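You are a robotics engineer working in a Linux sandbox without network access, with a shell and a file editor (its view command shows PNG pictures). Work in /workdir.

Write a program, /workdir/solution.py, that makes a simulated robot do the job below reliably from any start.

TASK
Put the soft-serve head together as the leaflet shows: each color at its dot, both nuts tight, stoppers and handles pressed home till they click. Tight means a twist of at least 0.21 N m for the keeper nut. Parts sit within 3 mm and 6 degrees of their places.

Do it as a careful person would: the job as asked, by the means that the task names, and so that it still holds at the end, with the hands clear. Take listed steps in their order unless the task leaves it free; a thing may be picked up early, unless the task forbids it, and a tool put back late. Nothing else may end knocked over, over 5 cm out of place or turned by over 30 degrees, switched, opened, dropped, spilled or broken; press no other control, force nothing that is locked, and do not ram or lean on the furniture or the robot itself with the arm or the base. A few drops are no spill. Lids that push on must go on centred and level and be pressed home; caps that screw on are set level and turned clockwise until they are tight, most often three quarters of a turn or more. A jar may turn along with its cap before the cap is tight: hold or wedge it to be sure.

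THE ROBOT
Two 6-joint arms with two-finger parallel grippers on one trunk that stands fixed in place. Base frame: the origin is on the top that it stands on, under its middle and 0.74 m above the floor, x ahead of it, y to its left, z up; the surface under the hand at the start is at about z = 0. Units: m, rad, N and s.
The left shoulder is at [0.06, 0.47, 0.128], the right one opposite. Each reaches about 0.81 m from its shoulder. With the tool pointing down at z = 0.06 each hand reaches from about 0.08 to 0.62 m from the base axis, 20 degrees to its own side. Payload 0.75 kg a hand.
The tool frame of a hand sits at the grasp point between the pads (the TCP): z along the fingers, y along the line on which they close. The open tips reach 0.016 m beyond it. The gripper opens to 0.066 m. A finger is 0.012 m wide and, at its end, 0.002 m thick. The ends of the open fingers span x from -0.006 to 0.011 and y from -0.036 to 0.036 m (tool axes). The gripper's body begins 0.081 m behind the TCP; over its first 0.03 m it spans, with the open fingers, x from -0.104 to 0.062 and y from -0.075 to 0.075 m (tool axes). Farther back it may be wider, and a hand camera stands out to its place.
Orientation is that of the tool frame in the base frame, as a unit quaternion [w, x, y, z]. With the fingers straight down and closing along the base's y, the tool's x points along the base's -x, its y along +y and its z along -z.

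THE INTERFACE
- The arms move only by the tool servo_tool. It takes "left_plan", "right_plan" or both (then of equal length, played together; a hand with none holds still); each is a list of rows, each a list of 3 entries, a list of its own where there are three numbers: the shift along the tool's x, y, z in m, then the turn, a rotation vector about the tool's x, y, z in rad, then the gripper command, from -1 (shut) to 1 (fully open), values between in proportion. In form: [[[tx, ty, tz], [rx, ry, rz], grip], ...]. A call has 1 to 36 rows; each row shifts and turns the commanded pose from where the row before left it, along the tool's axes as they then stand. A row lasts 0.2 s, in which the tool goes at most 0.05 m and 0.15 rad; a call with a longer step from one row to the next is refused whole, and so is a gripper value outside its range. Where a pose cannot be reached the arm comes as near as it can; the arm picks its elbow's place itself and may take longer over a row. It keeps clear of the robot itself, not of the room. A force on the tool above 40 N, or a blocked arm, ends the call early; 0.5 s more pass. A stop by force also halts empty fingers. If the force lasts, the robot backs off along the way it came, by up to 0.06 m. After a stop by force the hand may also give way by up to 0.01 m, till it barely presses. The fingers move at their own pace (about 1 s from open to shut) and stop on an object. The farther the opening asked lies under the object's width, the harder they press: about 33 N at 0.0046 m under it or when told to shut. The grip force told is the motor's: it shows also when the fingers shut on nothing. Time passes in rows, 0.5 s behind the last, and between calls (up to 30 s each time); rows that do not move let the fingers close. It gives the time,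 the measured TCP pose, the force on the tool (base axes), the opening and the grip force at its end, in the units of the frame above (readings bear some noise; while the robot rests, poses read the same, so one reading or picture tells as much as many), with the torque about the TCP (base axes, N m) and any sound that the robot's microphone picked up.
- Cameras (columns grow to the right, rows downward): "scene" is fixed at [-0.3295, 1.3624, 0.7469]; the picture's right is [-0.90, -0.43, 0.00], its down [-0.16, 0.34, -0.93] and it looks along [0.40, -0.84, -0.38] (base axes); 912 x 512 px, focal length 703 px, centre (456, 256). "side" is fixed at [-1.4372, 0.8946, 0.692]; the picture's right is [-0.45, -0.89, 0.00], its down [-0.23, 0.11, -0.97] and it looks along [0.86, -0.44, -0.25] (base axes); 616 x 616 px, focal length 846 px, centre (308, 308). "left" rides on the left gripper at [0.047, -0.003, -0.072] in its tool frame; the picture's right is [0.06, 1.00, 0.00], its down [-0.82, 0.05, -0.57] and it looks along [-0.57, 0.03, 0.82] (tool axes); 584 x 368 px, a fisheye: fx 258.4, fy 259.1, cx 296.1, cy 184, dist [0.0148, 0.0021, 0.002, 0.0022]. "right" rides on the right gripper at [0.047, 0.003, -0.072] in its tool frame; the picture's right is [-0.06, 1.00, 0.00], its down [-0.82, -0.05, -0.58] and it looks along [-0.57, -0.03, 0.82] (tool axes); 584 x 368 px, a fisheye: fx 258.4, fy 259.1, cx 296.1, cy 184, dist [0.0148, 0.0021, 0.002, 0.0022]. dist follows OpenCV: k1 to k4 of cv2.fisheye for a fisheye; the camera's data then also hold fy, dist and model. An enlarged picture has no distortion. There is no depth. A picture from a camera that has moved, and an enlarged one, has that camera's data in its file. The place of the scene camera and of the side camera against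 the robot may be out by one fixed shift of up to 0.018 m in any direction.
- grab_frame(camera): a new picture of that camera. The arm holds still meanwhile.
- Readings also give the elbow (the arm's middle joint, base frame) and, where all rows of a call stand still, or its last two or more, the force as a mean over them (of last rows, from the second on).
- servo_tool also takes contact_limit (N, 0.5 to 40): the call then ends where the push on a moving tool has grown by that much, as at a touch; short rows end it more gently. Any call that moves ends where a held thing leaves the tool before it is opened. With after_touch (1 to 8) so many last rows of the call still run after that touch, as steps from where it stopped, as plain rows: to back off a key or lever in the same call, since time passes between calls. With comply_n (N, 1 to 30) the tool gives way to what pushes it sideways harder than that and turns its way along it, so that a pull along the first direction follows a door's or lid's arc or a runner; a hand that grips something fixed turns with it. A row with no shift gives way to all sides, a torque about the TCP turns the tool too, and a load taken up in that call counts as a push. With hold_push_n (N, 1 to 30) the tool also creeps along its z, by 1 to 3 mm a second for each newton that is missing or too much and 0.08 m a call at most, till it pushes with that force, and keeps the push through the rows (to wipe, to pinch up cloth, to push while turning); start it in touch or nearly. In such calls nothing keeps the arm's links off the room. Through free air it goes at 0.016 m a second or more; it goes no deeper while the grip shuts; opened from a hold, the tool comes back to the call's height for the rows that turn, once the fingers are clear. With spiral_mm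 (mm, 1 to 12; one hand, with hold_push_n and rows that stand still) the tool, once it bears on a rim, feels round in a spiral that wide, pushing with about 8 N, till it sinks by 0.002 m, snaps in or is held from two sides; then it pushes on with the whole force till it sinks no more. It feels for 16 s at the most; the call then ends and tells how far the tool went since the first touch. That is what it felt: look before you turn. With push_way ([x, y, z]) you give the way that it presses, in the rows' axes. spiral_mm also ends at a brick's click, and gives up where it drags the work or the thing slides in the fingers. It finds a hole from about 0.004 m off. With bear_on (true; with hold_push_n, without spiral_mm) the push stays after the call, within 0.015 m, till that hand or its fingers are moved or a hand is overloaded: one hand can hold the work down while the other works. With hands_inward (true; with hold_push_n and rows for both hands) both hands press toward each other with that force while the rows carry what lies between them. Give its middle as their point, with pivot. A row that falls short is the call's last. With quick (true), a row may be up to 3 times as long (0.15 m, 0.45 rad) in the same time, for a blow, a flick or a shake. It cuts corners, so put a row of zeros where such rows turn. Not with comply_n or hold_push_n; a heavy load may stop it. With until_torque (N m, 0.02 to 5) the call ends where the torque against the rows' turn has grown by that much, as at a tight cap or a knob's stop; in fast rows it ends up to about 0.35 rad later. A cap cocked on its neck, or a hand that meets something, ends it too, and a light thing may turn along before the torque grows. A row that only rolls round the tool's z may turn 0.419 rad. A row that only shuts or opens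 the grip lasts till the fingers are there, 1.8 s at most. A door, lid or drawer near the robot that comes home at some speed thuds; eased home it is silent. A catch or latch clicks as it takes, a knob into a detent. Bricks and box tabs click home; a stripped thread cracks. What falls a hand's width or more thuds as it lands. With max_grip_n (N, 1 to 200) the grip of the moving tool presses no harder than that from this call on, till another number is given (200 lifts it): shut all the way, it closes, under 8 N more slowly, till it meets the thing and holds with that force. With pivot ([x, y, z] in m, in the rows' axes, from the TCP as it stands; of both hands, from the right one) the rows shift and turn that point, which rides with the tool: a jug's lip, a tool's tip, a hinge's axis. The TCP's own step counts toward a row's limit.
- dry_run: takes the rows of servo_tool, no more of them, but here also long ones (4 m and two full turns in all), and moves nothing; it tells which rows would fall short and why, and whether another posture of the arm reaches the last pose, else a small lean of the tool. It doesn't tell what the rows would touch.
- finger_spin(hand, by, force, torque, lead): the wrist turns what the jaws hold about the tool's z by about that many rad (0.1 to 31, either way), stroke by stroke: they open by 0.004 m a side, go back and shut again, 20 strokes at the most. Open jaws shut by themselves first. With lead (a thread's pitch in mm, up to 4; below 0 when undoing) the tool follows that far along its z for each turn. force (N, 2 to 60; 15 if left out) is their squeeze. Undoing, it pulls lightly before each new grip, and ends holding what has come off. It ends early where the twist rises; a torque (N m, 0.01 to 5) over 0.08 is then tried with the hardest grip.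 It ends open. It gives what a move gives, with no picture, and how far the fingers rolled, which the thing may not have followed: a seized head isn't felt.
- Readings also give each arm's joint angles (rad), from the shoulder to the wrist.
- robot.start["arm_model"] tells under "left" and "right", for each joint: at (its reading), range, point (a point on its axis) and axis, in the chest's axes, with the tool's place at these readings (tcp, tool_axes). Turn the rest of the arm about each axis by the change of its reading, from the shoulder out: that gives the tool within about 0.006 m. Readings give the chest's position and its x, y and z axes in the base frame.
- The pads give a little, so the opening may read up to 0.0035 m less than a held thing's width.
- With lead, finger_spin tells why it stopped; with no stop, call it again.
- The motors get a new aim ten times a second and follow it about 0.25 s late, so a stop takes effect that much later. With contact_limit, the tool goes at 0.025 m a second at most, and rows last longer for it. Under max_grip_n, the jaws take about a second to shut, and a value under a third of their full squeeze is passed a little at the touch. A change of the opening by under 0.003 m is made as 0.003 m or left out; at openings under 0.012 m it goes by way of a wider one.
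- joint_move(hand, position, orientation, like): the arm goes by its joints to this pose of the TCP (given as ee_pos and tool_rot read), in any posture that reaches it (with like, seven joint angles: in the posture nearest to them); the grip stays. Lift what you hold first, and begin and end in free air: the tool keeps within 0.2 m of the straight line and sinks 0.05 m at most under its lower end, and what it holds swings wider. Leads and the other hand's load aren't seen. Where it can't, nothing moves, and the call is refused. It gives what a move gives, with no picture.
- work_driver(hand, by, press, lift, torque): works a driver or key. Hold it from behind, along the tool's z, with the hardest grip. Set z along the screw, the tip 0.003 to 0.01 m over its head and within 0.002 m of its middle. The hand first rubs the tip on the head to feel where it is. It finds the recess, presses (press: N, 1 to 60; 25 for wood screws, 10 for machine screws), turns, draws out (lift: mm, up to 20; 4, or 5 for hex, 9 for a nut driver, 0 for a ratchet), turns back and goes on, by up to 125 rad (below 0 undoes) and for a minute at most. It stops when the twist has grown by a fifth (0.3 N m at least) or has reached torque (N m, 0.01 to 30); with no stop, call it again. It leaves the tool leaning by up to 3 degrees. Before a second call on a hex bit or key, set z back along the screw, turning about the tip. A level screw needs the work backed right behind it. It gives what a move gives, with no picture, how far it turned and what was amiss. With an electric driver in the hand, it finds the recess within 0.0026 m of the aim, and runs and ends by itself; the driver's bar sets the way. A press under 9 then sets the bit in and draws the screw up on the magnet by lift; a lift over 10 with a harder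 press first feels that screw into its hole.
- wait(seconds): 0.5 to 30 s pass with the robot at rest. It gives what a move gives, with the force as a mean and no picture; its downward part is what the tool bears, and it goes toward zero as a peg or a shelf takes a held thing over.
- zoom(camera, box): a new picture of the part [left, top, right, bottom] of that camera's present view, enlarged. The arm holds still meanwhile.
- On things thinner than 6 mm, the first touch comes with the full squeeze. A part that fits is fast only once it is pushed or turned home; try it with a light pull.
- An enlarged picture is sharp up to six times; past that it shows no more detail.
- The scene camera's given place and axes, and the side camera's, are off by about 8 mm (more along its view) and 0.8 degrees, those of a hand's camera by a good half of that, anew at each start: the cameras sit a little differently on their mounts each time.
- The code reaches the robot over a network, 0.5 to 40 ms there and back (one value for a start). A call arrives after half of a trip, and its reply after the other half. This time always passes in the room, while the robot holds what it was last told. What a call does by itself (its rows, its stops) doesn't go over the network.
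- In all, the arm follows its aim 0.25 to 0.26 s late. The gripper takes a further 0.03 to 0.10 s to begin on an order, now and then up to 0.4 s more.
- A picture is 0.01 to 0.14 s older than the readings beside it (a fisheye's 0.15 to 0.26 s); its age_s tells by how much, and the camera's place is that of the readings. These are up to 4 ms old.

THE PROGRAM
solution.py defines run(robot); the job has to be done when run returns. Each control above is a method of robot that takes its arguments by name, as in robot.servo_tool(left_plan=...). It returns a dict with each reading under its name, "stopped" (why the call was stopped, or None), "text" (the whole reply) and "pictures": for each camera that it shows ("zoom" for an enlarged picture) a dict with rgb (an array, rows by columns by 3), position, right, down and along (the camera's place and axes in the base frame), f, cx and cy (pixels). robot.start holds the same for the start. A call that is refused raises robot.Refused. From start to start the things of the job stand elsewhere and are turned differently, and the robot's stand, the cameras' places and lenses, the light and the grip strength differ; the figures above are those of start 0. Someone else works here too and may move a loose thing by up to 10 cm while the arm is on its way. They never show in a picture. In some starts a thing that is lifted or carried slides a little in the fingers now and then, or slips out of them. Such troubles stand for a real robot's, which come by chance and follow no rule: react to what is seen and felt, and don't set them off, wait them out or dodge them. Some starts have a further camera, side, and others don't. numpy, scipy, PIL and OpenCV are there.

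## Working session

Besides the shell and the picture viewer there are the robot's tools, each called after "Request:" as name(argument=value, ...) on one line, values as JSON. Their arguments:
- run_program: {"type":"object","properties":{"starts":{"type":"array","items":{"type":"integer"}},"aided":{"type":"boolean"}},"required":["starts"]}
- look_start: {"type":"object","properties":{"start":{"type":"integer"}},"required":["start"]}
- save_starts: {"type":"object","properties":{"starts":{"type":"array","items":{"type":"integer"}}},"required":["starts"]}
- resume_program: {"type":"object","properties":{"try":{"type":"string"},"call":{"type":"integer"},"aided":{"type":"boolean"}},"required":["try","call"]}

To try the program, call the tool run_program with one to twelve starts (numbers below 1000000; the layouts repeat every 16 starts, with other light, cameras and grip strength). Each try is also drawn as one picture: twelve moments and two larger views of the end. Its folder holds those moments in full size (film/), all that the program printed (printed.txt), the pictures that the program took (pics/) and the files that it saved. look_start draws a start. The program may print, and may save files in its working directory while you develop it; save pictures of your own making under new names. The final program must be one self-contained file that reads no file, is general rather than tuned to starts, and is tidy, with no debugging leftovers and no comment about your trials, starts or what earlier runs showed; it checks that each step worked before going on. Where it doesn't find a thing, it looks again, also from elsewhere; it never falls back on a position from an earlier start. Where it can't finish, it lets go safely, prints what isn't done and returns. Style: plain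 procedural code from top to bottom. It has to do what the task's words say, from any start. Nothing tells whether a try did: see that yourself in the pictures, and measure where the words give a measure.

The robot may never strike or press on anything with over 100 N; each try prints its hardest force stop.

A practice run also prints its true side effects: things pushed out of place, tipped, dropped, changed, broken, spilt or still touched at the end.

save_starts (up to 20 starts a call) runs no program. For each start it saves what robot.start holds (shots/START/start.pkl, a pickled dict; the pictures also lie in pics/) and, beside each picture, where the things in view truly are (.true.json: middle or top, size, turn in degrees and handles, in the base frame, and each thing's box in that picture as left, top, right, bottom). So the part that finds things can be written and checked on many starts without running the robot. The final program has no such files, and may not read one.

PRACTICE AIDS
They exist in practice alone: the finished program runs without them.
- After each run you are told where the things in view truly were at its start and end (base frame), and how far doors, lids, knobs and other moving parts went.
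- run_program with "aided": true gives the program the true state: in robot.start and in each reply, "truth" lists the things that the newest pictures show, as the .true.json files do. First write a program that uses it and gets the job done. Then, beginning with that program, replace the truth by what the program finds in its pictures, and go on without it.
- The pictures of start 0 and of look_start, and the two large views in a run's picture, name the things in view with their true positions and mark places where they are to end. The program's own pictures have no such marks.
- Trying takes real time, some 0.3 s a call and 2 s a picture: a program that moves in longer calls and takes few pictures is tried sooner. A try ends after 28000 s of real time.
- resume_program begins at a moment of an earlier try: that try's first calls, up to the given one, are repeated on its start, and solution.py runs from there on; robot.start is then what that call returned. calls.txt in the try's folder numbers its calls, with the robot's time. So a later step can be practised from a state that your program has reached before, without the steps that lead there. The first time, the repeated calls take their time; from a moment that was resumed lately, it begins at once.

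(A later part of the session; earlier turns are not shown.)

```bash
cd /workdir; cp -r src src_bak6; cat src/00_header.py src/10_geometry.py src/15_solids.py
```

```text
"""Puts the soft-serve head together in the leaflet's order: stoppers, valves, springs, bar, nuts, handles."""
from itertools import permutations, product
from types import SimpleNamespace

import cv2
import numpy as np
from numpy.linalg import inv, norm
from scipy.optimize import least_squares
from scipy.spatial.transform import Rotation

X, Y, Z = np.eye(3)

# The arms
SIDE = {'left': 1, 'right': -1}
UPPER_ARM, FOREARM, HAND_LENGTH, ELBOW_BEND = 0.30585, 0.3, 0.1997, 0.19595
JOINT_LOW = np.array([-2.6, -1.5, 0.38, -2.2, 0.25, -2.98])
JOINT_HIGH = np.array([2.6, 1.15, 2.85, 2.2, 2.12, 2.98])
STIFFNESS = np.array([70, 290, 330, 63, 120, 8])  # N m per rad
OPEN = 0.066
# How uncertain each arm is at the start: joint zeros, base shift, camera shift and camera turn
ERROR_SIZE = np.array([0.01] * 3 + [0.04] * 3 + [0.002] * 3 + [0.004] * 3 + [0.007] * 3)
WIDE = [110, 0, 480, 190]  # the part of a hand camera's view that the fingers leave free

# The head, in its own frame: origin on the table under the middle bore, x to the rear
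HEAD_TOP, LEDGE_TOP, SHOULDER_TOP, STUD_TOP = 0.110, 0.100, 0.142, 0.164
BORES = (0.048, 0.0, -0.048)
STUDS = (0.098, -0.098)
PORTS = ((0.048, 0.062), (0.048, -0.062))
# For each kind of part: how high its foot is when it is home, and where it first meets what it goes into or onto
SEAT = {'stopper': 0.08, 'valve': 0.05, 'spring': 0.112, 'bar': SHOULDER_TOP, 'nut': 0.15, 'handle': 0.1645}
MOUTH = {'stopper': LEDGE_TOP, 'valve': HEAD_TOP, 'spring': 0.178, 'bar': 0.178, 'nut': STUD_TOP, 'handle': 0.178}
# How far above its seat a part may come to rest and count as in, and the offsets (ahead, aside) tried where it doesn't
PLAY = {'stopper': 0.008, 'valve': 0.012, 'spring': 0.012, 'bar': 0.008, 'nut': 0.009, 'handle': 0.006}
OFFSETS = 0.0015 * np.array([(0, 0), (0, 0), (1, 0), (-1, 0), (0, 1), (0, -1), (2.2, 0), (-2.2, 0)])
FASTENED = ('stopper', 'nut', 'handle')
TOUCH, TIGHT = 6.5, 0.42  # readings in N and N m, which include the joints' friction

# The boards on either side: half width, and pegs and sockets as x, y, radius and top
BOARD_TOP = 0.008
BOARDS = {'left': (0.09, [(0.042, y, 0.018, 0.028) for y in (-0.056, 0, 0.056)] + [(-0.042, y, 0.005, 0.02) for y in (-0.056, 0, 0.056)]),
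          'right': (0.10, [(0.042, y, 0.005, 0.02) for y in (-0.06, 0, 0.06)] + [(-0.042, y, 0.01, 0.029) for y in (0.024, 0.072)]
                    + [(-0.042, y, 0.003, 0.018) for y in (-0.024, -0.072)])}
LEAFLET_LEAN = 0.628
BAR_REST = 0.014

# The round parts, from the bottom up: height and radius in mm, and the tint of the band that begins there
PROFILES = {
    'stopper': ((0, 0, 'white'), (0, 4.5, 'white'), (1.5, 6, 'white'), (9.2, 6, 'black'), (10.8, 6, 'white'), (20, 6, 'own'),
                (20, 9, 'own'), (38, 9, 'own'), (40, 7, 'own'), (40, 0, '')),
    'valve': ((0, 0, 'white'), (0, 12, 'white'), (2, 14, 'white'), (54, 14, 'own'), (61, 14, 'own'), (62, 13, 'own'),
              (62, 6, 'own'), (126, 6, 'own'), (128, 4, 'own'), (128, 0, '')),
    'spring': ((0, 0, 'own'), (0, 11, 'own'), (29, 11, 'own'), (29, 0, '')),
    'nut': ((0, 0, 'hole'), (0, 4.3, 'own'), (0, 9.5, 'own'), (4, 9.5, 'own'), (4, 13.1, 'own'), (20, 13.1, 'own'),
            (20, 4.3, 'hole'), (20, 0, '')),
    'handle': ((0, 0, ''), (0, 6.2, 'metal'), (0, 9.7, 'metal'), (14, 9.7, 'own'), (14, 9.45, 'own'), (52, 13, 'own'),
               (62, 13, 'own'), (67, 9, 'own'), (67, 0, '')),
}
VALVE_RINGS = (0.01, 0.046)
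TINT_RANK = ('', 'metal', 'white', 'own', 'black', 'hole')  # an edge between two tints is known by the later one
# Ranges of hue, in degrees, and of saturation
COLOURS = {'red': (-12, 11, 0.42, 2), 'brown': (9, 72, 0.19, 0.63), 'yellow': (38, 68, 0.55, 2), 'blue': (190, 235, 0.36, 2),
           'green': (105, 155, 0.28, 2)}

FLAVOURS = ('brown', 'blue', 'yellow')
LEAST_LIKENESS = {'stopper': 0.5, 'valve': 0.58, 'spring': 0.45, 'bar': 0.5, 'nut': 0.85, 'handle': 0.6}
SEATED_LIKENESS = {'stopper': 0.1, 'valve': 0.1, 'spring': 0.1, 'bar': 0.1, 'nut': 0.1, 'handle': 0.1}

# Where parts are held, at which angles to their axis, and how far they are lifted before they travel
GRASP_HEIGHT = {'stopper': 0.031, 'valve': 0.112, 'spring': 0.016, 'bar': 0.004, 'nut': 0.013, 'handle': 0.055}
GRASP_ANGLES = {kind: (0, 15, 25, 35, 45, 52, 60, 75, 90, 110, 135, -15, -30, -45, -60, -75, -90, -110, -135) for kind in PROFILES}
GRASP_ANGLES['bar'] = (0, 10, 20, 27, 35, 42, -10, -20, -30)
# How far the fingertips reach past that place, the gap beside each open finger, and what that costs
GRASP_DEPTHS = ((0.014, 0.005, 0), (0.009, 0.005, 0.12), (0.005, 0.005, 0.22), (0.0025, 0.0025, 1.6))
LIFT = 0.04
TURNING_HEIGHT = 0.025  # of the TCP over a nut's seat
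# The angles at which parts may be held while they are fitted, each with a cost that is high where the camera sees them badly
FITTING_ANGLES = {'stopper': ((-68, 2), (-10, 2), (0, 0), (68, 0)), 'handle': ((-68, 2), (-10, 2), (0, 0), (68, 0)),
                  'valve': ((-68, 1.5), (-15, 1.2), (0, 0.4), (15, 0), (25, 0), (68, 0.7)), 'nut': ((-22, 1.2), (-3, 0), (3, 0), (22, 0.8)),
                  'spring': ((-68, 0.3), (-10, 0.3), (0, 0), (68, 0)), 'bar': ((-45, 0.3), (-10, 0.3), (0, 0), (55, 0))}

# The stretch of table that is searched, cell by cell
CELL = 0.002
TABLE_X, TABLE_Y = np.meshgrid(np.arange(-0.02, 0.66, CELL), np.arange(-0.6, 0.66, CELL), indexing='ij')

arms = {}
world = SimpleNamespace()
rng = np.random.default_rng(0)


class Setback(Exception):
    """A step didn't go as planned."""


# ---------------------------------------------------------------- geometry

def unit(v):
    return v / (np.linalg.norm(v, axis=-1, keepdims=True) + 1e-12)


def turn(rotvec):
    """Rotation matrices of rotation vectors, with any leading dimensions."""
    rotvec = np.array(rotvec, float)
    return Rotation.from_rotvec(rotvec.reshape(-1, 3)).as_matrix().reshape(rotvec.shape + (3,))


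def about(axis, angle):
    return turn(np.multiply.outer(angle, axis))


def frame(rot=np.eye(3), at=(0.0, 0.0, 0.0)):
    rot, at = np.asarray(rot, float), np.asarray(at, float)
    out = np.zeros(np.broadcast_shapes(rot.shape[:-2], at.shape[:-1]) + (4, 4))
    out[..., :3, :3], out[..., :3, 3], out[..., 3, 3] = rot, at, 1.0
    return out


def shifted(pose, by):
    return frame(at=by) @ pose


def from_vector(v):
    v = np.asarray(v, float)
    return frame(turn(v[..., 3:]), v[..., :3])


def to_vector(pose):
    rotvec = Rotation.from_matrix(pose[..., :3, :3].reshape(-1, 3, 3)).as_rotvec()
    return np.concatenate([pose[..., :3, 3], rotvec.reshape(pose.shape[:-2] + (3,))], -1)


def place(pose, points):
    """Points given in a frame (or in many frames), in that frame's parent."""
    return np.asarray(points, float) @ np.swapaxes(pose[..., :3, :3], -1, -2) + pose[..., None, :3, 3]


def spot(pose, point):
    return pose[..., :3, :3] @ np.asarray(point, float) + pose[..., :3, 3]


def upright(x, y, z=0.0, yaw=0.0):
    return frame(about(Z, yaw), np.stack(np.broadcast_arrays(x, y, z), -1))


def hand_pose(at, heading, lean):
    """Fingers down and leaning toward a heading; a positive lean lowers the camera's side."""
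    return frame(about(Z, heading) @ about(Y, np.pi - np.asarray(lean, float)), at)


def grid(*axes):
    return [a.ravel() for a in np.meshgrid(*axes, indexing='ij')]


# ---------------------------------------------------------------- kinematics

def other_hand(hand):
    return 'left' if hand == 'right' else 'right'


def parking_pose(hand):
    return hand_pose([0.27, 0.51 * SIDE[hand], 0.36], 0.15 * SIDE[hand], 0.0)


def shoulder(hand):
    return np.array([0.06, 0.47 * SIDE[hand], 0.128])


def arm_points(hand, q):
    """Elbow, wrist and tool pose at joint angles q (any leading dimensions)."""
    base = about(Z, q[..., 0])
    elbow = shoulder(hand) + UPPER_ARM * (base @ about(Y, q[..., 1] + ELBOW_BEND))[..., 2]
    rot = base @ about(Y, q[..., 1] + q[..., 2])
    wrist = elbow + FOREARM * rot[..., 2]
    rot = rot @ about(Z, q[..., 3]) @ about(Y, q[..., 4]) @ about(Z, q[..., 5])
    return elbow, wrist, frame(rot, wrist + HAND_LENGTH * rot[..., 2])


def forward(hand, q):
    return arm_points(hand, q)[2]


def inverse(hand, pose):
    """Joint angles, elbow up, for tool poses; beyond reach the arm is stretched toward them."""
    w = pose[..., :3, 3] - HAND_LENGTH * pose[..., :3, 2] - shoulder(hand)
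    d = np.linalg.norm(w, axis=-1)
    pitch = np.arctan2(np.hypot(w[..., 0], w[..., 1]), w[..., 2])
    upper = pitch - np.arccos(np.clip((UPPER_ARM**2 + d * d - FOREARM**2) / (2 * UPPER_ARM * d), -1, 1))
    fore = pitch + np.arccos(np.clip((FOREARM**2 + d * d - UPPER_ARM**2) / (2 * FOREARM * d), -1, 1))
    waist = np.arctan2(w[..., 1], w[..., 0])
    r = np.swapaxes(about(Z, waist) @ about(Y, fore), -1, -2) @ pose[..., :3, :3]
    return np.stack([waist, upper - ELBOW_BEND, fore - upper + ELBOW_BEND, np.arctan2(r[..., 1, 2], r[..., 0, 2]),
                     np.arccos(np.clip(r[..., 2, 2], -1, 1)), np.arctan2(r[..., 2, 1], -r[..., 2, 0])], -1)


def joint_room(q):
    """How far the nearest joint is from the end of its useful range; negative outside it."""
    return np.minimum(q - JOINT_LOW, JOINT_HIGH - q).min(-1)


def true_pose(hand, q, errors=None):
    """Where the tool really is when the motors read q."""
    errors = arms[hand].errors if errors is None else errors
    return shifted(forward(hand, q + errors[:6]), errors[6:9])


def joints_for(hand, pose):
    """What the motors read when the tool really is at this pose."""
    errors = arms[hand].errors
    return inverse(hand, shifted(pose, -errors[6:9])) - errors[:6]


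# ---------------------------------------------------------------- solids

def box(pose, low, high):
    low, high = np.array(low), np.array(high)
    return pose @ frame(at=(low + high) / 2), (high - low) / 2, False


def rod(pose, x, y, bottom, top, radius):
    return pose @ frame(at=(x, y, (bottom + top) / 2)), np.array([radius, radius, (top - bottom) / 2]), True


def gap(solid, points):
    """Distances of points from a solid; negative inside it."""
    pose, half, is_round = solid
    d = np.abs((points - pose[:3, 3]) @ pose[:3, :3])
    d = np.stack([np.hypot(d[..., 0], d[..., 1]), d[..., 2]], -1) - half[1:] if is_round else d - half
    return norm(np.maximum(d, 0), axis=-1) + np.minimum(d.max(-1), 0)


def skin(solid):
    """Points spread through a solid."""
    pose, half, is_round = solid
    points = np.stack(grid(*[np.linspace(-1, 1, 7)] * 3), 1)
    if is_round:
        points[:, :2] /= np.maximum(norm(points[:, :2], axis=1, keepdims=True), 1)
    return place(pose, points * half)


def in_sight(eyes, points, solids):
    """Whether no solid stands between eyes and points."""
    if not solids:
        return np.ones(np.broadcast_shapes(eyes.shape, points.shape)[:-1], bool)
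    steps = np.geomspace(0.002, 0.2, 22).reshape((-1,) + (1,) * max(eyes.ndim, points.ndim))
    path = points + np.minimum(steps, norm(eyes - points, axis=-1, keepdims=True)) * unit(eyes - points)
    clear = np.ones(path.shape[1:-1], bool)
    for solid in solids:
        clear &= gap(solid, path).min(0) > -0.0005
    return clear


def profile_of(kind):
    """Heights and radii of a round part's corners."""
    return np.array([corner[:2] for corner in PROFILES[kind]]).T / 1000


def length(kind):
    return 0.008 if kind == 'bar' else PROFILES[kind][-1][0] / 1000


def middle(part):
    return spot(part.pose, length(part.kind) / 2 * Z)


def part_solids(kind, pose):
    if kind == 'bar':
        return [box(pose, (-0.015, -0.112, 0), (0.015, 0.112, 0.008))]
    z, r = profile_of(kind)
    return [rod(pose, 0, 0, z[k], z[k + 1], max(r[k], r[k + 1])) for k in range(len(z) - 1) if z[k + 1] - z[k] > 0.0019]


def head_solids():
    head = world.head
    return ([box(head, (-0.028, -0.112, 0), (0.028, 0.112, HEAD_TOP)), box(head, (0.028, -0.112, 0), (0.066, 0.112, LEDGE_TOP)),
             box(head, (0.066, -0.096, 0.015), (0.082, 0.096, 0.096)), box(head, (-0.041, -0.13, 0), (0.079, 0.13, 0.004))]
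            + [rod(head, 0, y, HEAD_TOP, SHOULDER_TOP, 0.009) for y in STUDS]
            + [rod(head, 0, y, SHOULDER_TOP, STUD_TOP, 0.004) for y in STUDS])


def robot_solids():
    """The arms' feet and the camera pole."""
    base = np.eye(4)
    solids = [rod(base, 0, 0, 0, 0.075, 0.055), rod(frame(about(Y, -0.4), 0.08 * Z), 0, 0, -0.03, 0.7, 0.04)]
    for hand in SIDE:
        x, y, _ = shoulder(hand)
        solids += [rod(base, x, y, 0, 0.012, 0.11), rod(base, x, y, 0, 0.17, 0.072), box(base, (-0.16, y - 0.06, 0), (x, y + 0.06, 0.07))]
    return solids


def leaflet_solids(pose):
    """The leaflet leans back from its lower edge, where its frame lies."""
    return [box(pose @ frame(about(Y, LEAFLET_LEAN)), (0, -0.21, 0), (0.03, 0.21, 0.327)), box(pose, (0.05, -0.21, 0), (0.2, 0.21, 0.06))]


def board_solids(hand, pose):
    half, pegs = BOARDS[hand]
    return [box(pose, (-0.085, -half, 0), (0.085, half, BOARD_TOP))] + [rod(pose, x, y, 0, top, r) for x, y, r, top in pegs]


def rest_solids(pose):
    """The rest under the bar: two cross pieces and a low spine."""
    return [box(pose, (-0.022, y - 0.007, -BAR_REST), (0.022, y + 0.007, 0)) for y in (-0.07, 0.07)] + [box(pose, (-0.005, -0.07, -BAR_REST), (0.005, 0.07, -0.008))]


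def widened(solid, by):
    pose, half, is_round = solid
    return pose, half + [by, by, 0], is_round


def finger_points(opening):
    """Corners and edge points of one finger and then the other, in the tool's frame."""
    z, across, outer = grid([0.016, 0.009, 0.002, -0.006, -0.016, -0.028, -0.042, -0.056], np.linspace(-1, 1, 5), [0, 1])
    one = np.stack([0.003 + across * (0.006 + 0.42 * (0.016 - z)), opening / 2 + outer * (0.002 + 0.3 * (0.016 - z)), z], 1)
    return np.stack([one, one * [1, -1, 1]])


def link(start, end, radius):
    way = unit(end - start)
    return rod(frame(turn(unit(np.cross(Z, way)) * np.arccos(way[2])), start), 0, 0, -radius, norm(end - start) + radius, radius)


def arm_solids(hand, q):
    elbow, wrist, pose = arm_points(hand, q)
    return [link(shoulder(hand), elbow, 0.055), link(elbow, wrist, 0.04), box(pose, (-0.125, -0.08, -0.2), (0.065, 0.08, -0.06)),
            box(pose, (-0.03, -0.06, -0.06), (0.035, 0.06, 0.016))]


def fixed_solids():
    """All that is known to stand on the table, but for the loose parts."""
    return head_solids() + robot_solids() + [solid for solids in world.fixtures.values() for solid in solids]


def loose_solids(but=None):
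    return [solid for part in world.parts if part is not but and part.pose is not None for solid in part_solids(part.kind, part.pose)]


def balls(low, high, radius):
    """Balls (x, y, z, radius) that fill a box."""
    axes = [np.linspace(a + radius, b - radius, max(1, int(np.ceil((b - a) / (1.5 * radius)) - 1))) for a, b in zip(low, high)]
    return np.stack(grid(*axes, [radius]), 1)


def hand_balls(opening):
    """The hand in the tool's frame, from the fingertips up; all but the fingers has some room to spare."""
    fingers = finger_points(opening).swapaxes(0, 1).reshape(-1, 3)
    body = np.vstack([balls((-0.022, -0.076, -0.094), (0.022, 0.076, -0.064), 0.015), balls((0.036, -0.016, -0.11), (0.066, 0.016, -0.068), 0.015),
                      balls((-0.106, -0.028, -0.132), (-0.02, 0.028, -0.1), 0.016), balls((-0.124, -0.028, -0.16), (-0.06, 0.028, -0.118), 0.018),
                      balls((-0.04, -0.04, -0.24), (0.04, 0.04, -0.09), 0.04)])
    return np.vstack([np.c_[fingers, np.zeros(len(fingers))], body + [0, 0, 0, 0.004]])


def part_balls(kind, pose):
    if kind == 'bar':
        local = balls((-0.015, -0.112, -0.002), (0.015, 0.112, 0.01), 0.006)
    else:
        heights = np.arange(0.006, length(kind) - 0.003, 0.007)
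        local = np.stack([0 * heights, 0 * heights, heights, np.interp(heights, *profile_of(kind))], 1)
    return np.c_[place(pose, local[:, :3]), local[:, 3]]


def clearance(hand, q, shape, solids):
    """How near an arm, with this shape at its end, comes to the table, itself or a solid, for each row of joint angles."""
    elbow, wrist, poses = arm_points(hand, q)
    points, radii = place(poses, shape[:, :3]), shape[:, 3]
    upper, out = (elbow - shoulder(hand))[:, None], points - shoulder(hand)
    own = norm(out - upper * np.clip((out * upper).sum(-1, keepdims=True) / UPPER_ARM ** 2, 0, 1), axis=-1) - 0.05
    least = (np.minimum(points[..., 2], own) - radii).min(1)
    forearm = np.linspace(elbow, wrist, 6, axis=1)
    for solid in solids:
        near = gap(solid, poses[:, :3, 3] - 0.08 * poses[:, :3, 2]) < 0.22
        if near.any():
            least[near] = np.minimum(least[near], (gap(solid, points[near]) - radii).min(1))
        if solid[1].max() > 0.1:
            least = np.minimum(least, gap(solid, forearm).min(1) - 0.045)
    return least


def obstacles(hand, but=None):
    """All that a hand has to keep off, the walls and the room that hasn't been searched included."""
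    base, other = np.eye(4), other_hand(hand)
    room = [box(base, (0.69, -1, 0), (1, 1, 1)), box(base, (-1, -1, 0), (1, -0.66, 1)), box(base, (0.6, -1, 0), (1, 1, 0.08))]
    return room + world.unsearched + fixed_solids() + loose_solids(but) + arm_solids(other, joints_for(other, parking_pose(other)))
```

```bash
cd /workdir; cat src/20_motion.py src/30_camera.py
```

```text
# ---------------------------------------------------------------- moving

def note(reply):
    """Keeps the readings of a reply; a click means that the held part has gone home."""
    clicked = any('snap' in line or 'click' in line for line in reply['text'].splitlines() if line.startswith('heard'))
    for hand, arm in arms.items():
        w, x, y, z = reply[hand + '_tool_rot']
        arm.read = frame(Rotation.from_quat([x, y, z, w]).as_matrix(), reply[hand + '_ee_pos'])
        arm.q = inverse(hand, arm.read)
        arm.width = reply[hand + '_width']
        arm.force = np.array(reply.get(hand + '_mean force', reply[hand + '_contact_force']))
        arm.torque = np.array(reply[hand + '_wrist_torque'])
        if clicked and arm.part is not None and arm.part.kind != 'nut':
            arm.part.fast = True
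    return reply


def tool(hand):
    return true_pose(hand, arms[hand].q)


def play(hand, poses, **options):
    """Sends the commanded pose through poses (as the motors read them), one row each; False if a torque limit ended it."""
    arm = arms[hand]
    for first in range(0, len(poses), 36):
        chunk = np.array([arm.command, *poses[first:first + 36]])
        grip = float(np.clip(2 * arm.opening / OPEN - 1, -1, 1))
        rows = [[step[:3].tolist(), step[3:].tolist(), grip] for step in to_vector(inv(chunk[:-1]) @ chunk[1:])]
        reply = note(world.robot.servo_tool(**{hand + '_plan': rows}, **options))
        arm.command = arm.read if reply['stopped'] else chunk[-1]
        arm.astray |= bool(reply['stopped']) or 'out of reach' in reply['text']
        if reply['stopped'] and 'until_torque' in options and 'torque' in reply['stopped']:
            return False
        if reply['stopped'] or (arm.part is not None and arm.opening == 0 and not still_holds(hand)):
            raise Setback(reply['stopped'] or 'the part has slipped out')
    return True


def still_holds(hand):
    return arms[hand].width > 0.6 * arms[hand].held_width


def straight(start, end, step=0.04):
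    shift, spin = end[:3, 3] - start[:3, 3], to_vector(inv(start) @ end)[3:]
    count = int(max(1, np.ceil(norm(shift) / step), np.ceil(norm(spin) / 0.14)))
    part = np.arange(1, count + 1)[:, None] / count
    return list(frame(start[:3, :3] @ turn(part * spin), start[:3, 3] + part * shift))


def joint_rows(hand, route):
    """Tool poses, a row apart, along straight lines in joint space."""
    rows = []
    for a, b in zip(route, route[1:]):
        fine = forward(hand, np.linspace(a, b, 41))
        steps = to_vector(inv(fine[:-1]) @ fine[1:])
        cost = np.maximum(norm(steps[:, :3], axis=1) / 0.044, norm(steps[:, 3:], axis=1) / 0.135)
        along = np.r_[0, np.cumsum(cost + 1e-9)]
        part = np.interp(np.linspace(0, along[-1], int(along[-1]) + 2)[1:], along, np.linspace(0, 1, 41))
        rows += list(forward(hand, a + part[:, None] * (b - a)))
    return rows


def follow(hand, pose, step=0.03, rest=0):
    """Takes the tool along a straight line to a true pose, allowing for how far it now trails its command."""
    arm = arms[hand]
    end = forward(hand, joints_for(hand, pose) + inverse(hand, arm.command) - arm.q)
    play(hand, straight(arm.command, end, step) + [end] * rest)


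def nudge(hand, by, step):
    play(hand, straight(arms[hand].command, shifted(arms[hand].command, by), step))


def above(hand, pose, height):
    """A tool pose, raised by a height or by as much of it as the arm reaches."""
    poses = shifted(pose, np.linspace(height, 0, 25)[:, None] * Z)
    reached = np.flatnonzero(joint_room(joints_for(hand, poses)) > -0.04)
    return poses[reached[0] if len(reached) else -1]


def rise(hand, height):
    follow(hand, above(hand, tool(hand), height), step=0.012, rest=2)


def roll(hand, by, step, **options):
    count = int(abs(by) / step) + 1
    return play(hand, arms[hand].command @ frame(about(Z, np.linspace(0, by, count + 1)[1:])), **options)


def set_fingers(hand, opening):
    arms[hand].opening = opening
    play(hand, [arms[hand].command])


def go_by_joints(hand, pose):
    """Takes an arm that is in free air to a pose, elbow up, whatever its posture and its last command are."""
    x, y, z, w = Rotation.from_matrix(pose[:3, :3]).as_quat().tolist()
    like = np.insert(inverse(hand, pose) * [-SIDE[hand], 1, 1, -SIDE[hand], 1, -SIDE[hand]], 2, 0.0)
    note(world.robot.joint_move(hand=hand, position=pose[:3, 3].tolist(), orientation=[w, x, y, z], like=like.tolist()))
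    arms[hand].command, arms[hand].astray = pose, False


def swing(hand, route, rest=0):
    """Takes the arm through joint angles."""
    rows = joint_rows(hand, [inverse(hand, arms[hand].command), *route])
    arms[hand].parked = False
    play(hand, rows + rows[-1:] * rest)
    if np.abs(arms[hand].q - route[-1]).max() > 0.2:
        arms[hand].astray = True
        raise Setback('the arm fell short')


def carried_shape(hand):
    arm = arms[hand]
    shape = hand_balls(max(arm.width, arm.opening))
    shape = np.vstack([shape[:160].reshape(8, 5, 4, 4)[:, ::2].reshape(-1, 4), shape[160:]])
    return shape if arm.part is None else np.vstack([shape, part_balls(arm.part.kind, arm.held)])


def find_route(hand, goal):
    """Joint angles to pass through to a goal, well clear of everything; None if there is no such way."""
    shape, solids = carried_shape(hand), obstacles(hand, arms[hand].part)
    ends = np.array([arms[hand].q, goal])
    ends_at, ends_clear = forward(hand, ends), clearance(hand, ends + arms[hand].errors[:6], shape, solids)

    def is_free(route):
        q = np.vstack([np.linspace(a, b, int(np.abs((b - a) * [60, 60, 45, 25, 25, 15]).max()) + 2) for a, b in zip(route, route[1:])])
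        away = norm(forward(hand, q)[:, None, :3, 3] - ends_at[:, :3, 3], axis=2)
        wanted = np.minimum((np.minimum(ends_clear, 0.012) - 0.003 + 0.25 * away).min(1), 0.028)
        return all(np.all(clearance(hand, q[k::4] + arms[hand].errors[:6], shape, solids) > wanted[k::4]) for k in range(min(4, len(q))))

    def raised(pose, height, inward):
        at = pose[:3, 3] + (shoulder(hand) - pose[:3, 3]) * [inward, inward, 0]
        return np.clip(inverse(hand, frame(pose[:3, :3], [at[0], at[1], max(at[2], height)])), JOINT_LOW, JOINT_HIGH)

    routes = [ends]
    for height, inward in zip(*grid((0.14, 0.22, 0.28, 0.34), (0, 0.1, 0.25))):
        first, last = (raised(pose, height, inward) for pose in ends_at)
        routes += [[ends[0], first, goal], [ends[0], last, goal], [ends[0], first, last, goal]]
    for _ in range(150):
        first, last = (raised(shifted(pose, 0.02 * rng.normal(size=3)), rng.uniform(0.1, 0.34), rng.uniform(-0.05, 0.15)) for pose in ends_at)
        between = np.clip((first + last) / 2 + rng.normal(size=6) * 0.3 - [0, 0.2, 0, 0, 0, 0], JOINT_LOW, JOINT_HIGH)
        routes.append([ends[0], first, between, last, goal])
    return next((route[1:] for route in routes if is_free(route)), None)


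def travel(hand, goal, rest=0):
    """Takes an arm to joint angles, with the other one out of the way."""
    if not arms[other_hand(hand)].parked:
        park(other_hand(hand))
    move_freely(hand, goal, rest)


def move_freely(hand, goal, rest=0):
    if arms[hand].astray:
        go_by_joints(hand, forward(hand, np.clip(arms[hand].q, JOINT_LOW, JOINT_HIGH)))
    route = find_route(hand, goal)
    if route is None:
        raise Setback('no free way for the arm')
    swing(hand, route, rest)


def park(hand):
    move_freely(hand, joints_for(hand, parking_pose(hand)))
    arms[hand].parked = True


# ---------------------------------------------------------------- pictures

def camera_mount(hand, errors=None):
    errors = arms[hand].errors if errors is None else errors
    return arms[hand].mount @ from_vector(errors[9:15])


def camera(hand):
    return tool(hand) @ camera_mount(hand)


def camera_of(view):
    return true_pose(view.hand, view.q) @ camera_mount(view.hand)


def snap(hand, box=WIDE):
    """An undistorted picture of a part of a hand camera's view."""
    picture = world.robot.zoom(camera=hand, box=[float(edge) for edge in box])['pictures']['zoom']
    view = SimpleNamespace(hand=hand, q=arms[hand].q, width=arms[hand].width, rgb=picture['rgb'], f=picture['f'],
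                           centre=np.array([picture['cx'], picture['cy']]) - 0.5)
    view.smooth = cv2.GaussianBlur(view.rgb.astype(np.float32), (0, 0), 0.8)
    view.camera = camera_of(view)
    return view


def snap_at(hand, points, margin):
    """An enlarged picture that holds these points and a margin (in m) around them."""
    lens = arms[hand].lens
    local = place(inv(camera(hand)), points)
    off_axis = np.arccos(unit(local)[:, 2:])
    pixels = np.array([lens['cx'], lens['cy']]) + lens['f'] * off_axis * unit(local[:, :2])
    pad = max(margin * lens['f'] / norm(local, axis=1).min(), 30)
    size = np.array(lens['rgb'].shape[1::-1])
    low, high = np.clip(pixels.min(0) - pad, 0, size - 40), np.clip(pixels.max(0) + pad, 40, size)
    return snap(hand, [*low, *high])


def project(view, points, camera=None):
    camera = view.camera if camera is None else camera
    local = (points - camera[:3, 3]) @ camera[:3, :3]
    return view.centre + view.f * local[..., :2] / np.maximum(local[..., 2:], 1e-3)


def pixels_per_mm(view, point):
    return view.f / (1000 * max((point - view.camera[:3, 3]) @ view.camera[:3, 2], 0.03))


def rays(view, pixels):
    local = (np.asarray(pixels, float) - view.centre) / view.f
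    return unit(np.concatenate([local, np.ones_like(local[..., :1])], -1)) @ view.camera[:3, :3].T


def on_level(view, pixels, height):
    way = rays(view, pixels)
    return view.camera[:3, 3] + way * (height - view.camera[2, 3]) / np.minimum(way[..., 2:], -1e-3)


def sample(image, pixels, outside=np.nan):
    """Interpolated values of a float image at a two-dimensional array of pixels."""
    pixels = np.clip(pixels, -9, 9999).astype(np.float32)
    return cv2.remap(image, pixels[..., 0], pixels[..., 1], cv2.INTER_LINEAR, borderValue=(outside,) * 3)


def edge_pixels(view, pose, points, tangents, outward):
    """Where a thing's edge points show in a picture, and the outward normals there."""
    pixels, ahead, beyond = project(view, place(pose, [points, points + 1e-4 * tangents, points + 1e-4 * outward]))
    normals = unit(ahead - pixels)[:, ::-1] * [1, -1]
    return pixels, normals * np.where(((beyond - pixels) * normals).sum(1, keepdims=True) < 0, -1, 1)


def find_edges(view, pixels, normals, reach, signed):
    """The strongest edge within reach of each pixel along its normal; signed edges go from bright to dark."""
    steps = np.arange(-reach - 1.5, reach + 1.6, 0.5)
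    profile = sample(view.smooth, pixels[:, None] + steps[:, None] * normals[:, None])
    change = np.nan_to_num(profile[:, :-4] - profile[:, 4:])
    strength = change.mean(2) if signed else norm(change, axis=2) / np.sqrt(3)
    best, each = strength[:, 1:-1].argmax(1) + 1, np.arange(len(pixels))
    before, peak, after = (strength[each, best + k] for k in (-1, 0, 1))
    offset = steps[2:-2][best] + 0.25 * np.clip((before - after) / (before - 2 * peak + after - 1e-6), -2, 2)
    return pixels + offset[:, None] * normals, (peak > 7) & (peak >= before) & (peak >= after)


def fit_outline(views, outline, pose, spread, reaches, signed=False):
    """Moves a pose till its outline lies on the pictures' edges. Also gives the share of points that found an edge.

    outline(view, pose) gives points, tangents and outward normals in the thing's own frame, and spread is how far
    each of the six coordinates may be off. Every picture but the last may be out by a fraction of a millimetre.
    """
    slack = [0.5 * pixels_per_mm(view, pose[:3, 3]) for view in views[:-1]] + [1e-3]
    start, pull = pose, 1 / np.square(np.r_[spread, np.repeat(slack, 2)])
    step = np.zeros(len(pull))
    for reach in reaches:
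        found, count = [], 0
        for k, view in enumerate(views):
            points, tangents, outward = outline(view, pose)
            pixels, normals = edge_pixels(view, pose, points, tangents, outward)
            keep = np.all((pixels > 2) & (pixels < len(view.rgb) - 3), axis=1)
            if keep.any():
                edges, good = find_edges(view, pixels[keep] + step[6 + 2 * k:8 + 2 * k], normals[keep], reach, signed)
                found.append((k, points[keep][good], edges[good], normals[keep][good]))
                count += keep.sum()

        def misses(step):
            moved = start @ from_vector(step[:6])
            return np.concatenate([np.zeros(0)] + [
                ((project(views[k], place(moved, points)) + step[6 + 2 * k:8 + 2 * k] - edges) * normals).sum(1)
                for k, points, edges, normals in found])

        for _ in range(4):
            miss = misses(step)
            slope = np.stack([(misses(step + 1e-6 * way) - miss) / 1e-6 for way in np.eye(len(step))], 1)
            weight = 1 / (1 + (miss / (0.2 * reach)) ** 2) / (0.5 * reach) ** 2
            step = step - np.linalg.solve(slope.T * weight @ slope + np.diag(pull), slope.T @ (weight * miss) + pull * step)
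        pose = start @ from_vector(step[:6])
    return pose, (np.abs(misses(step)) < 0.4 * reaches[-1]).sum() / max(count, 20)


def circle_outline(centre, radius, count):
    """A level circle whose normals point to its middle."""
    angle = np.arange(count) * 2 * np.pi / count
    radial = np.stack([np.cos(angle), np.sin(angle), 0 * angle], 1)
    return np.stack([centre + radius * radial, np.cross(Z, radial), -radial])


def line_outline(start, end, outward, count):
    points = np.array(start) + np.linspace(0.04, 0.96, count)[:, None] * np.subtract(end, start)
    return np.stack(np.broadcast_arrays(points, unit(np.subtract(end, start)), outward))


# ---------------------------------------------------------------- the head, and calibration on it

def head_outline(view, pose):
    pieces = [circle_outline([0, y, HEAD_TOP], 0.0144, 30) for y in BORES]
    pieces += [circle_outline([x, y, LEDGE_TOP], 0.0063, 16) for x, y in PORTS]
    for side in (1, -1):
        y = 0.112 * side
        pieces += [line_outline([-0.028, y, HEAD_TOP], [0.028, y, HEAD_TOP], side * Y, 12),
                   line_outline([0.033, y, LEDGE_TOP], [0.066, y, LEDGE_TOP], side * Y, 8)]
    for x, z in ((-0.028, HEAD_TOP), (0.028, HEAD_TOP), (0.066, LEDGE_TOP)):
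        pieces.append(line_outline([x, -0.112, z], [x, 0.112, z], np.sign(x) * X, 30))
    return np.concatenate(pieces, 1)


def match_head(view):
    """The head's rough pose, from a template of its white top with the dark bores."""
    cell = 0.002
    x, y = np.meshgrid(np.arange(0.05, 0.68, cell), np.arange(-0.42, 0.42, cell), indexing='ij')
    top = sample(view.smooth.min(2), project(view, np.stack([x, y, 0 * x + HEAD_TOP], -1)), 100.0)
    a, b = np.meshgrid(*[np.arange(-65, 66) * cell] * 2, indexing='ij')
    best = (-1, None)
    for yaw in np.radians(np.arange(-45, 46, 3)):
        u, v = a * np.cos(yaw) + b * np.sin(yaw), b * np.cos(yaw) - a * np.sin(yaw)
        holes = np.any([np.hypot(u, v - y) < 0.0144 for y in BORES], 0)
        white = (np.abs(u - 0.019) < 0.047) & (np.abs(v) < 0.112) & ~holes
        template = np.zeros(a.shape)
        for region, weight in ((white, 1), (holes, -0.6), ((np.abs(u - 0.025) < 0.053) & (np.abs(v) < 0.124) & ~white & ~holes, -0.4)):
            template[region] = weight / region.sum()
        score = cv2.filter2D(top, -1, template.astype(np.float32))
        at = np.unravel_index(score.argmax(), score.shape)
        if score[at] > best[0]:
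            best = (score[at], upright(x[at], y[at], 0, yaw))
    return best[1]


def sight_head(view, guesses):
    """Measures the head's pose in a picture and keeps it for the calibration."""
    spread = [0.03] * 3 + [0.1] * 3
    pose, share = max((fit_outline([view], head_outline, guess, spread, (10, 7, 5, 3, 2, 2), signed=True)
                       for guess in guesses), key=lambda fit: fit[1])
    if share < 0.55:
        return False
    world.sightings.append((view.hand, view.q, inv(view.camera) @ pose))
    return True


def calibrate():
    """Finds the head's pose and both arms' errors that explain all sightings of the head."""
    def unpack(x):
        return upright(x[0], x[1], 0, x[2]), dict(zip(SIDE, x[3:].reshape(2, -1) * ERROR_SIZE))

    def misses(x):
        head, errors = unpack(x)
        out = [x[3:]]
        for hand in SIDE:
            mine = [sighting for sighting in world.sightings if sighting[0] == hand]
            if mine:
                q, seen = np.array([s[1] for s in mine]), np.array([s[2] for s in mine])
                top = frame(at=HEAD_TOP * Z)
                miss = to_vector(inv(head @ top) @ true_pose(hand, q, errors[hand]) @ camera_mount(hand, errors[hand]) @ seen @ top)
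                out.append((miss / [0.0003, 0.0003, 0.0004, 0.003, 0.003, 0.0015]).ravel())
        return np.concatenate(out)

    yaw = np.arctan2(world.head[1, 0], world.head[0, 0])
    start = np.r_[world.head[:2, 3], yaw, np.concatenate([arms[hand].errors / ERROR_SIZE for hand in SIDE])]
    world.head, errors = unpack(least_squares(misses, start, loss='soft_l1', f_scale=2.0, x_scale='jac').x)
    for hand in SIDE:
        arms[hand].errors = errors[hand]


def viewing_poses(target, distance, heading, lean, roll):
    """Tool poses whose camera has the target in the free part of its view."""
    rot = hand_pose(np.zeros(3), heading, lean)[..., :3, :3] @ about(Z, roll)
    sight = rot @ unit(np.array([-0.15, 0, 1]))
    return frame(rot, target - np.asarray(distance)[..., None] * sight - rot @ [0.047, 0, -0.072])


def heading_to(hand, point):
    away = np.asarray(point)[:2] - shoulder(hand)[:2]
    return np.arctan2(away[1], away[0])


def learn_arm(hand):
    """Looks at the head from very different postures, to learn where the tool and its camera really are."""
    greys = [np.full((1, 3), 128.0)]
    for distance, aside, lean, roll in ((0.33, 0.0, 0.6, 0.0), (0.24, -0.5, 0.45, 1.2), (0.22, 0.0, 0.35, 2.5),
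                                        (0.22, 0.7, 0.7, 1.0), (0.20, 0.0, 0.3, -0.2), (0.22, -0.7, 0.7, -1.0),
                                        (0.23, 0.0, 0.4, -2.5), (0.30, 0.4, 0.9, -0.9)):
        target = spot(world.head, [0.015, 0, HEAD_TOP])
        poses = viewing_poses(target, distance, heading_to(hand, target) + aside, lean + np.arange(0, 0.5, 0.05), roll)
        q = joints_for(hand, poses)
        usable = np.flatnonzero((joint_room(q) > 0.05) & (poses[:, 2, 3] > 0.205))
        if len(usable):
            swing(hand, [q[usable[0]]], rest=2)
            view = snap(hand)
            pixels = view.smooth[:300:6, ::6].reshape(-1, 3)
            greys.append(pixels[(pixels.min(1) > 60) & (pixels.max(1) < 235) & (pixels.min(1) > 0.7 * pixels.max(1))])
            known = sum(sighting[0] == hand for sighting in world.sightings) > 3
            if (known and sight_head(view, [world.head])) or sight_head(view, [match_head(view), world.head]):
                calibrate()
    greys = np.vstack(greys)
    arms[hand].grey = np.median(greys / greys.mean(1, keepdims=True), 0).astype(np.float32)
    return sum(sighting[0] == hand for sighting in world.sightings) >= 4


def begin(robot):
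    world.robot, world.sightings, world.head = robot, [], upright(0.34, 0.02)
    world.fixtures, world.parts, world.empty, world.unsearched = {}, [], [], []
    for hand in SIDE:
        arms[hand] = SimpleNamespace(errors=np.zeros(len(ERROR_SIZE)), opening=OPEN, lens=robot.start['pictures'][hand],
                                     part=None, held=None, parked=False, astray=False)
    note(robot.start)
    for arm in arms.values():
        axes = np.array([arm.lens[key] for key in ('right', 'down', 'along')]).T
        arm.mount = inv(arm.read) @ frame(Rotation.from_matrix(axes).as_matrix(), arm.lens['position'])
        arm.command = arm.read
```

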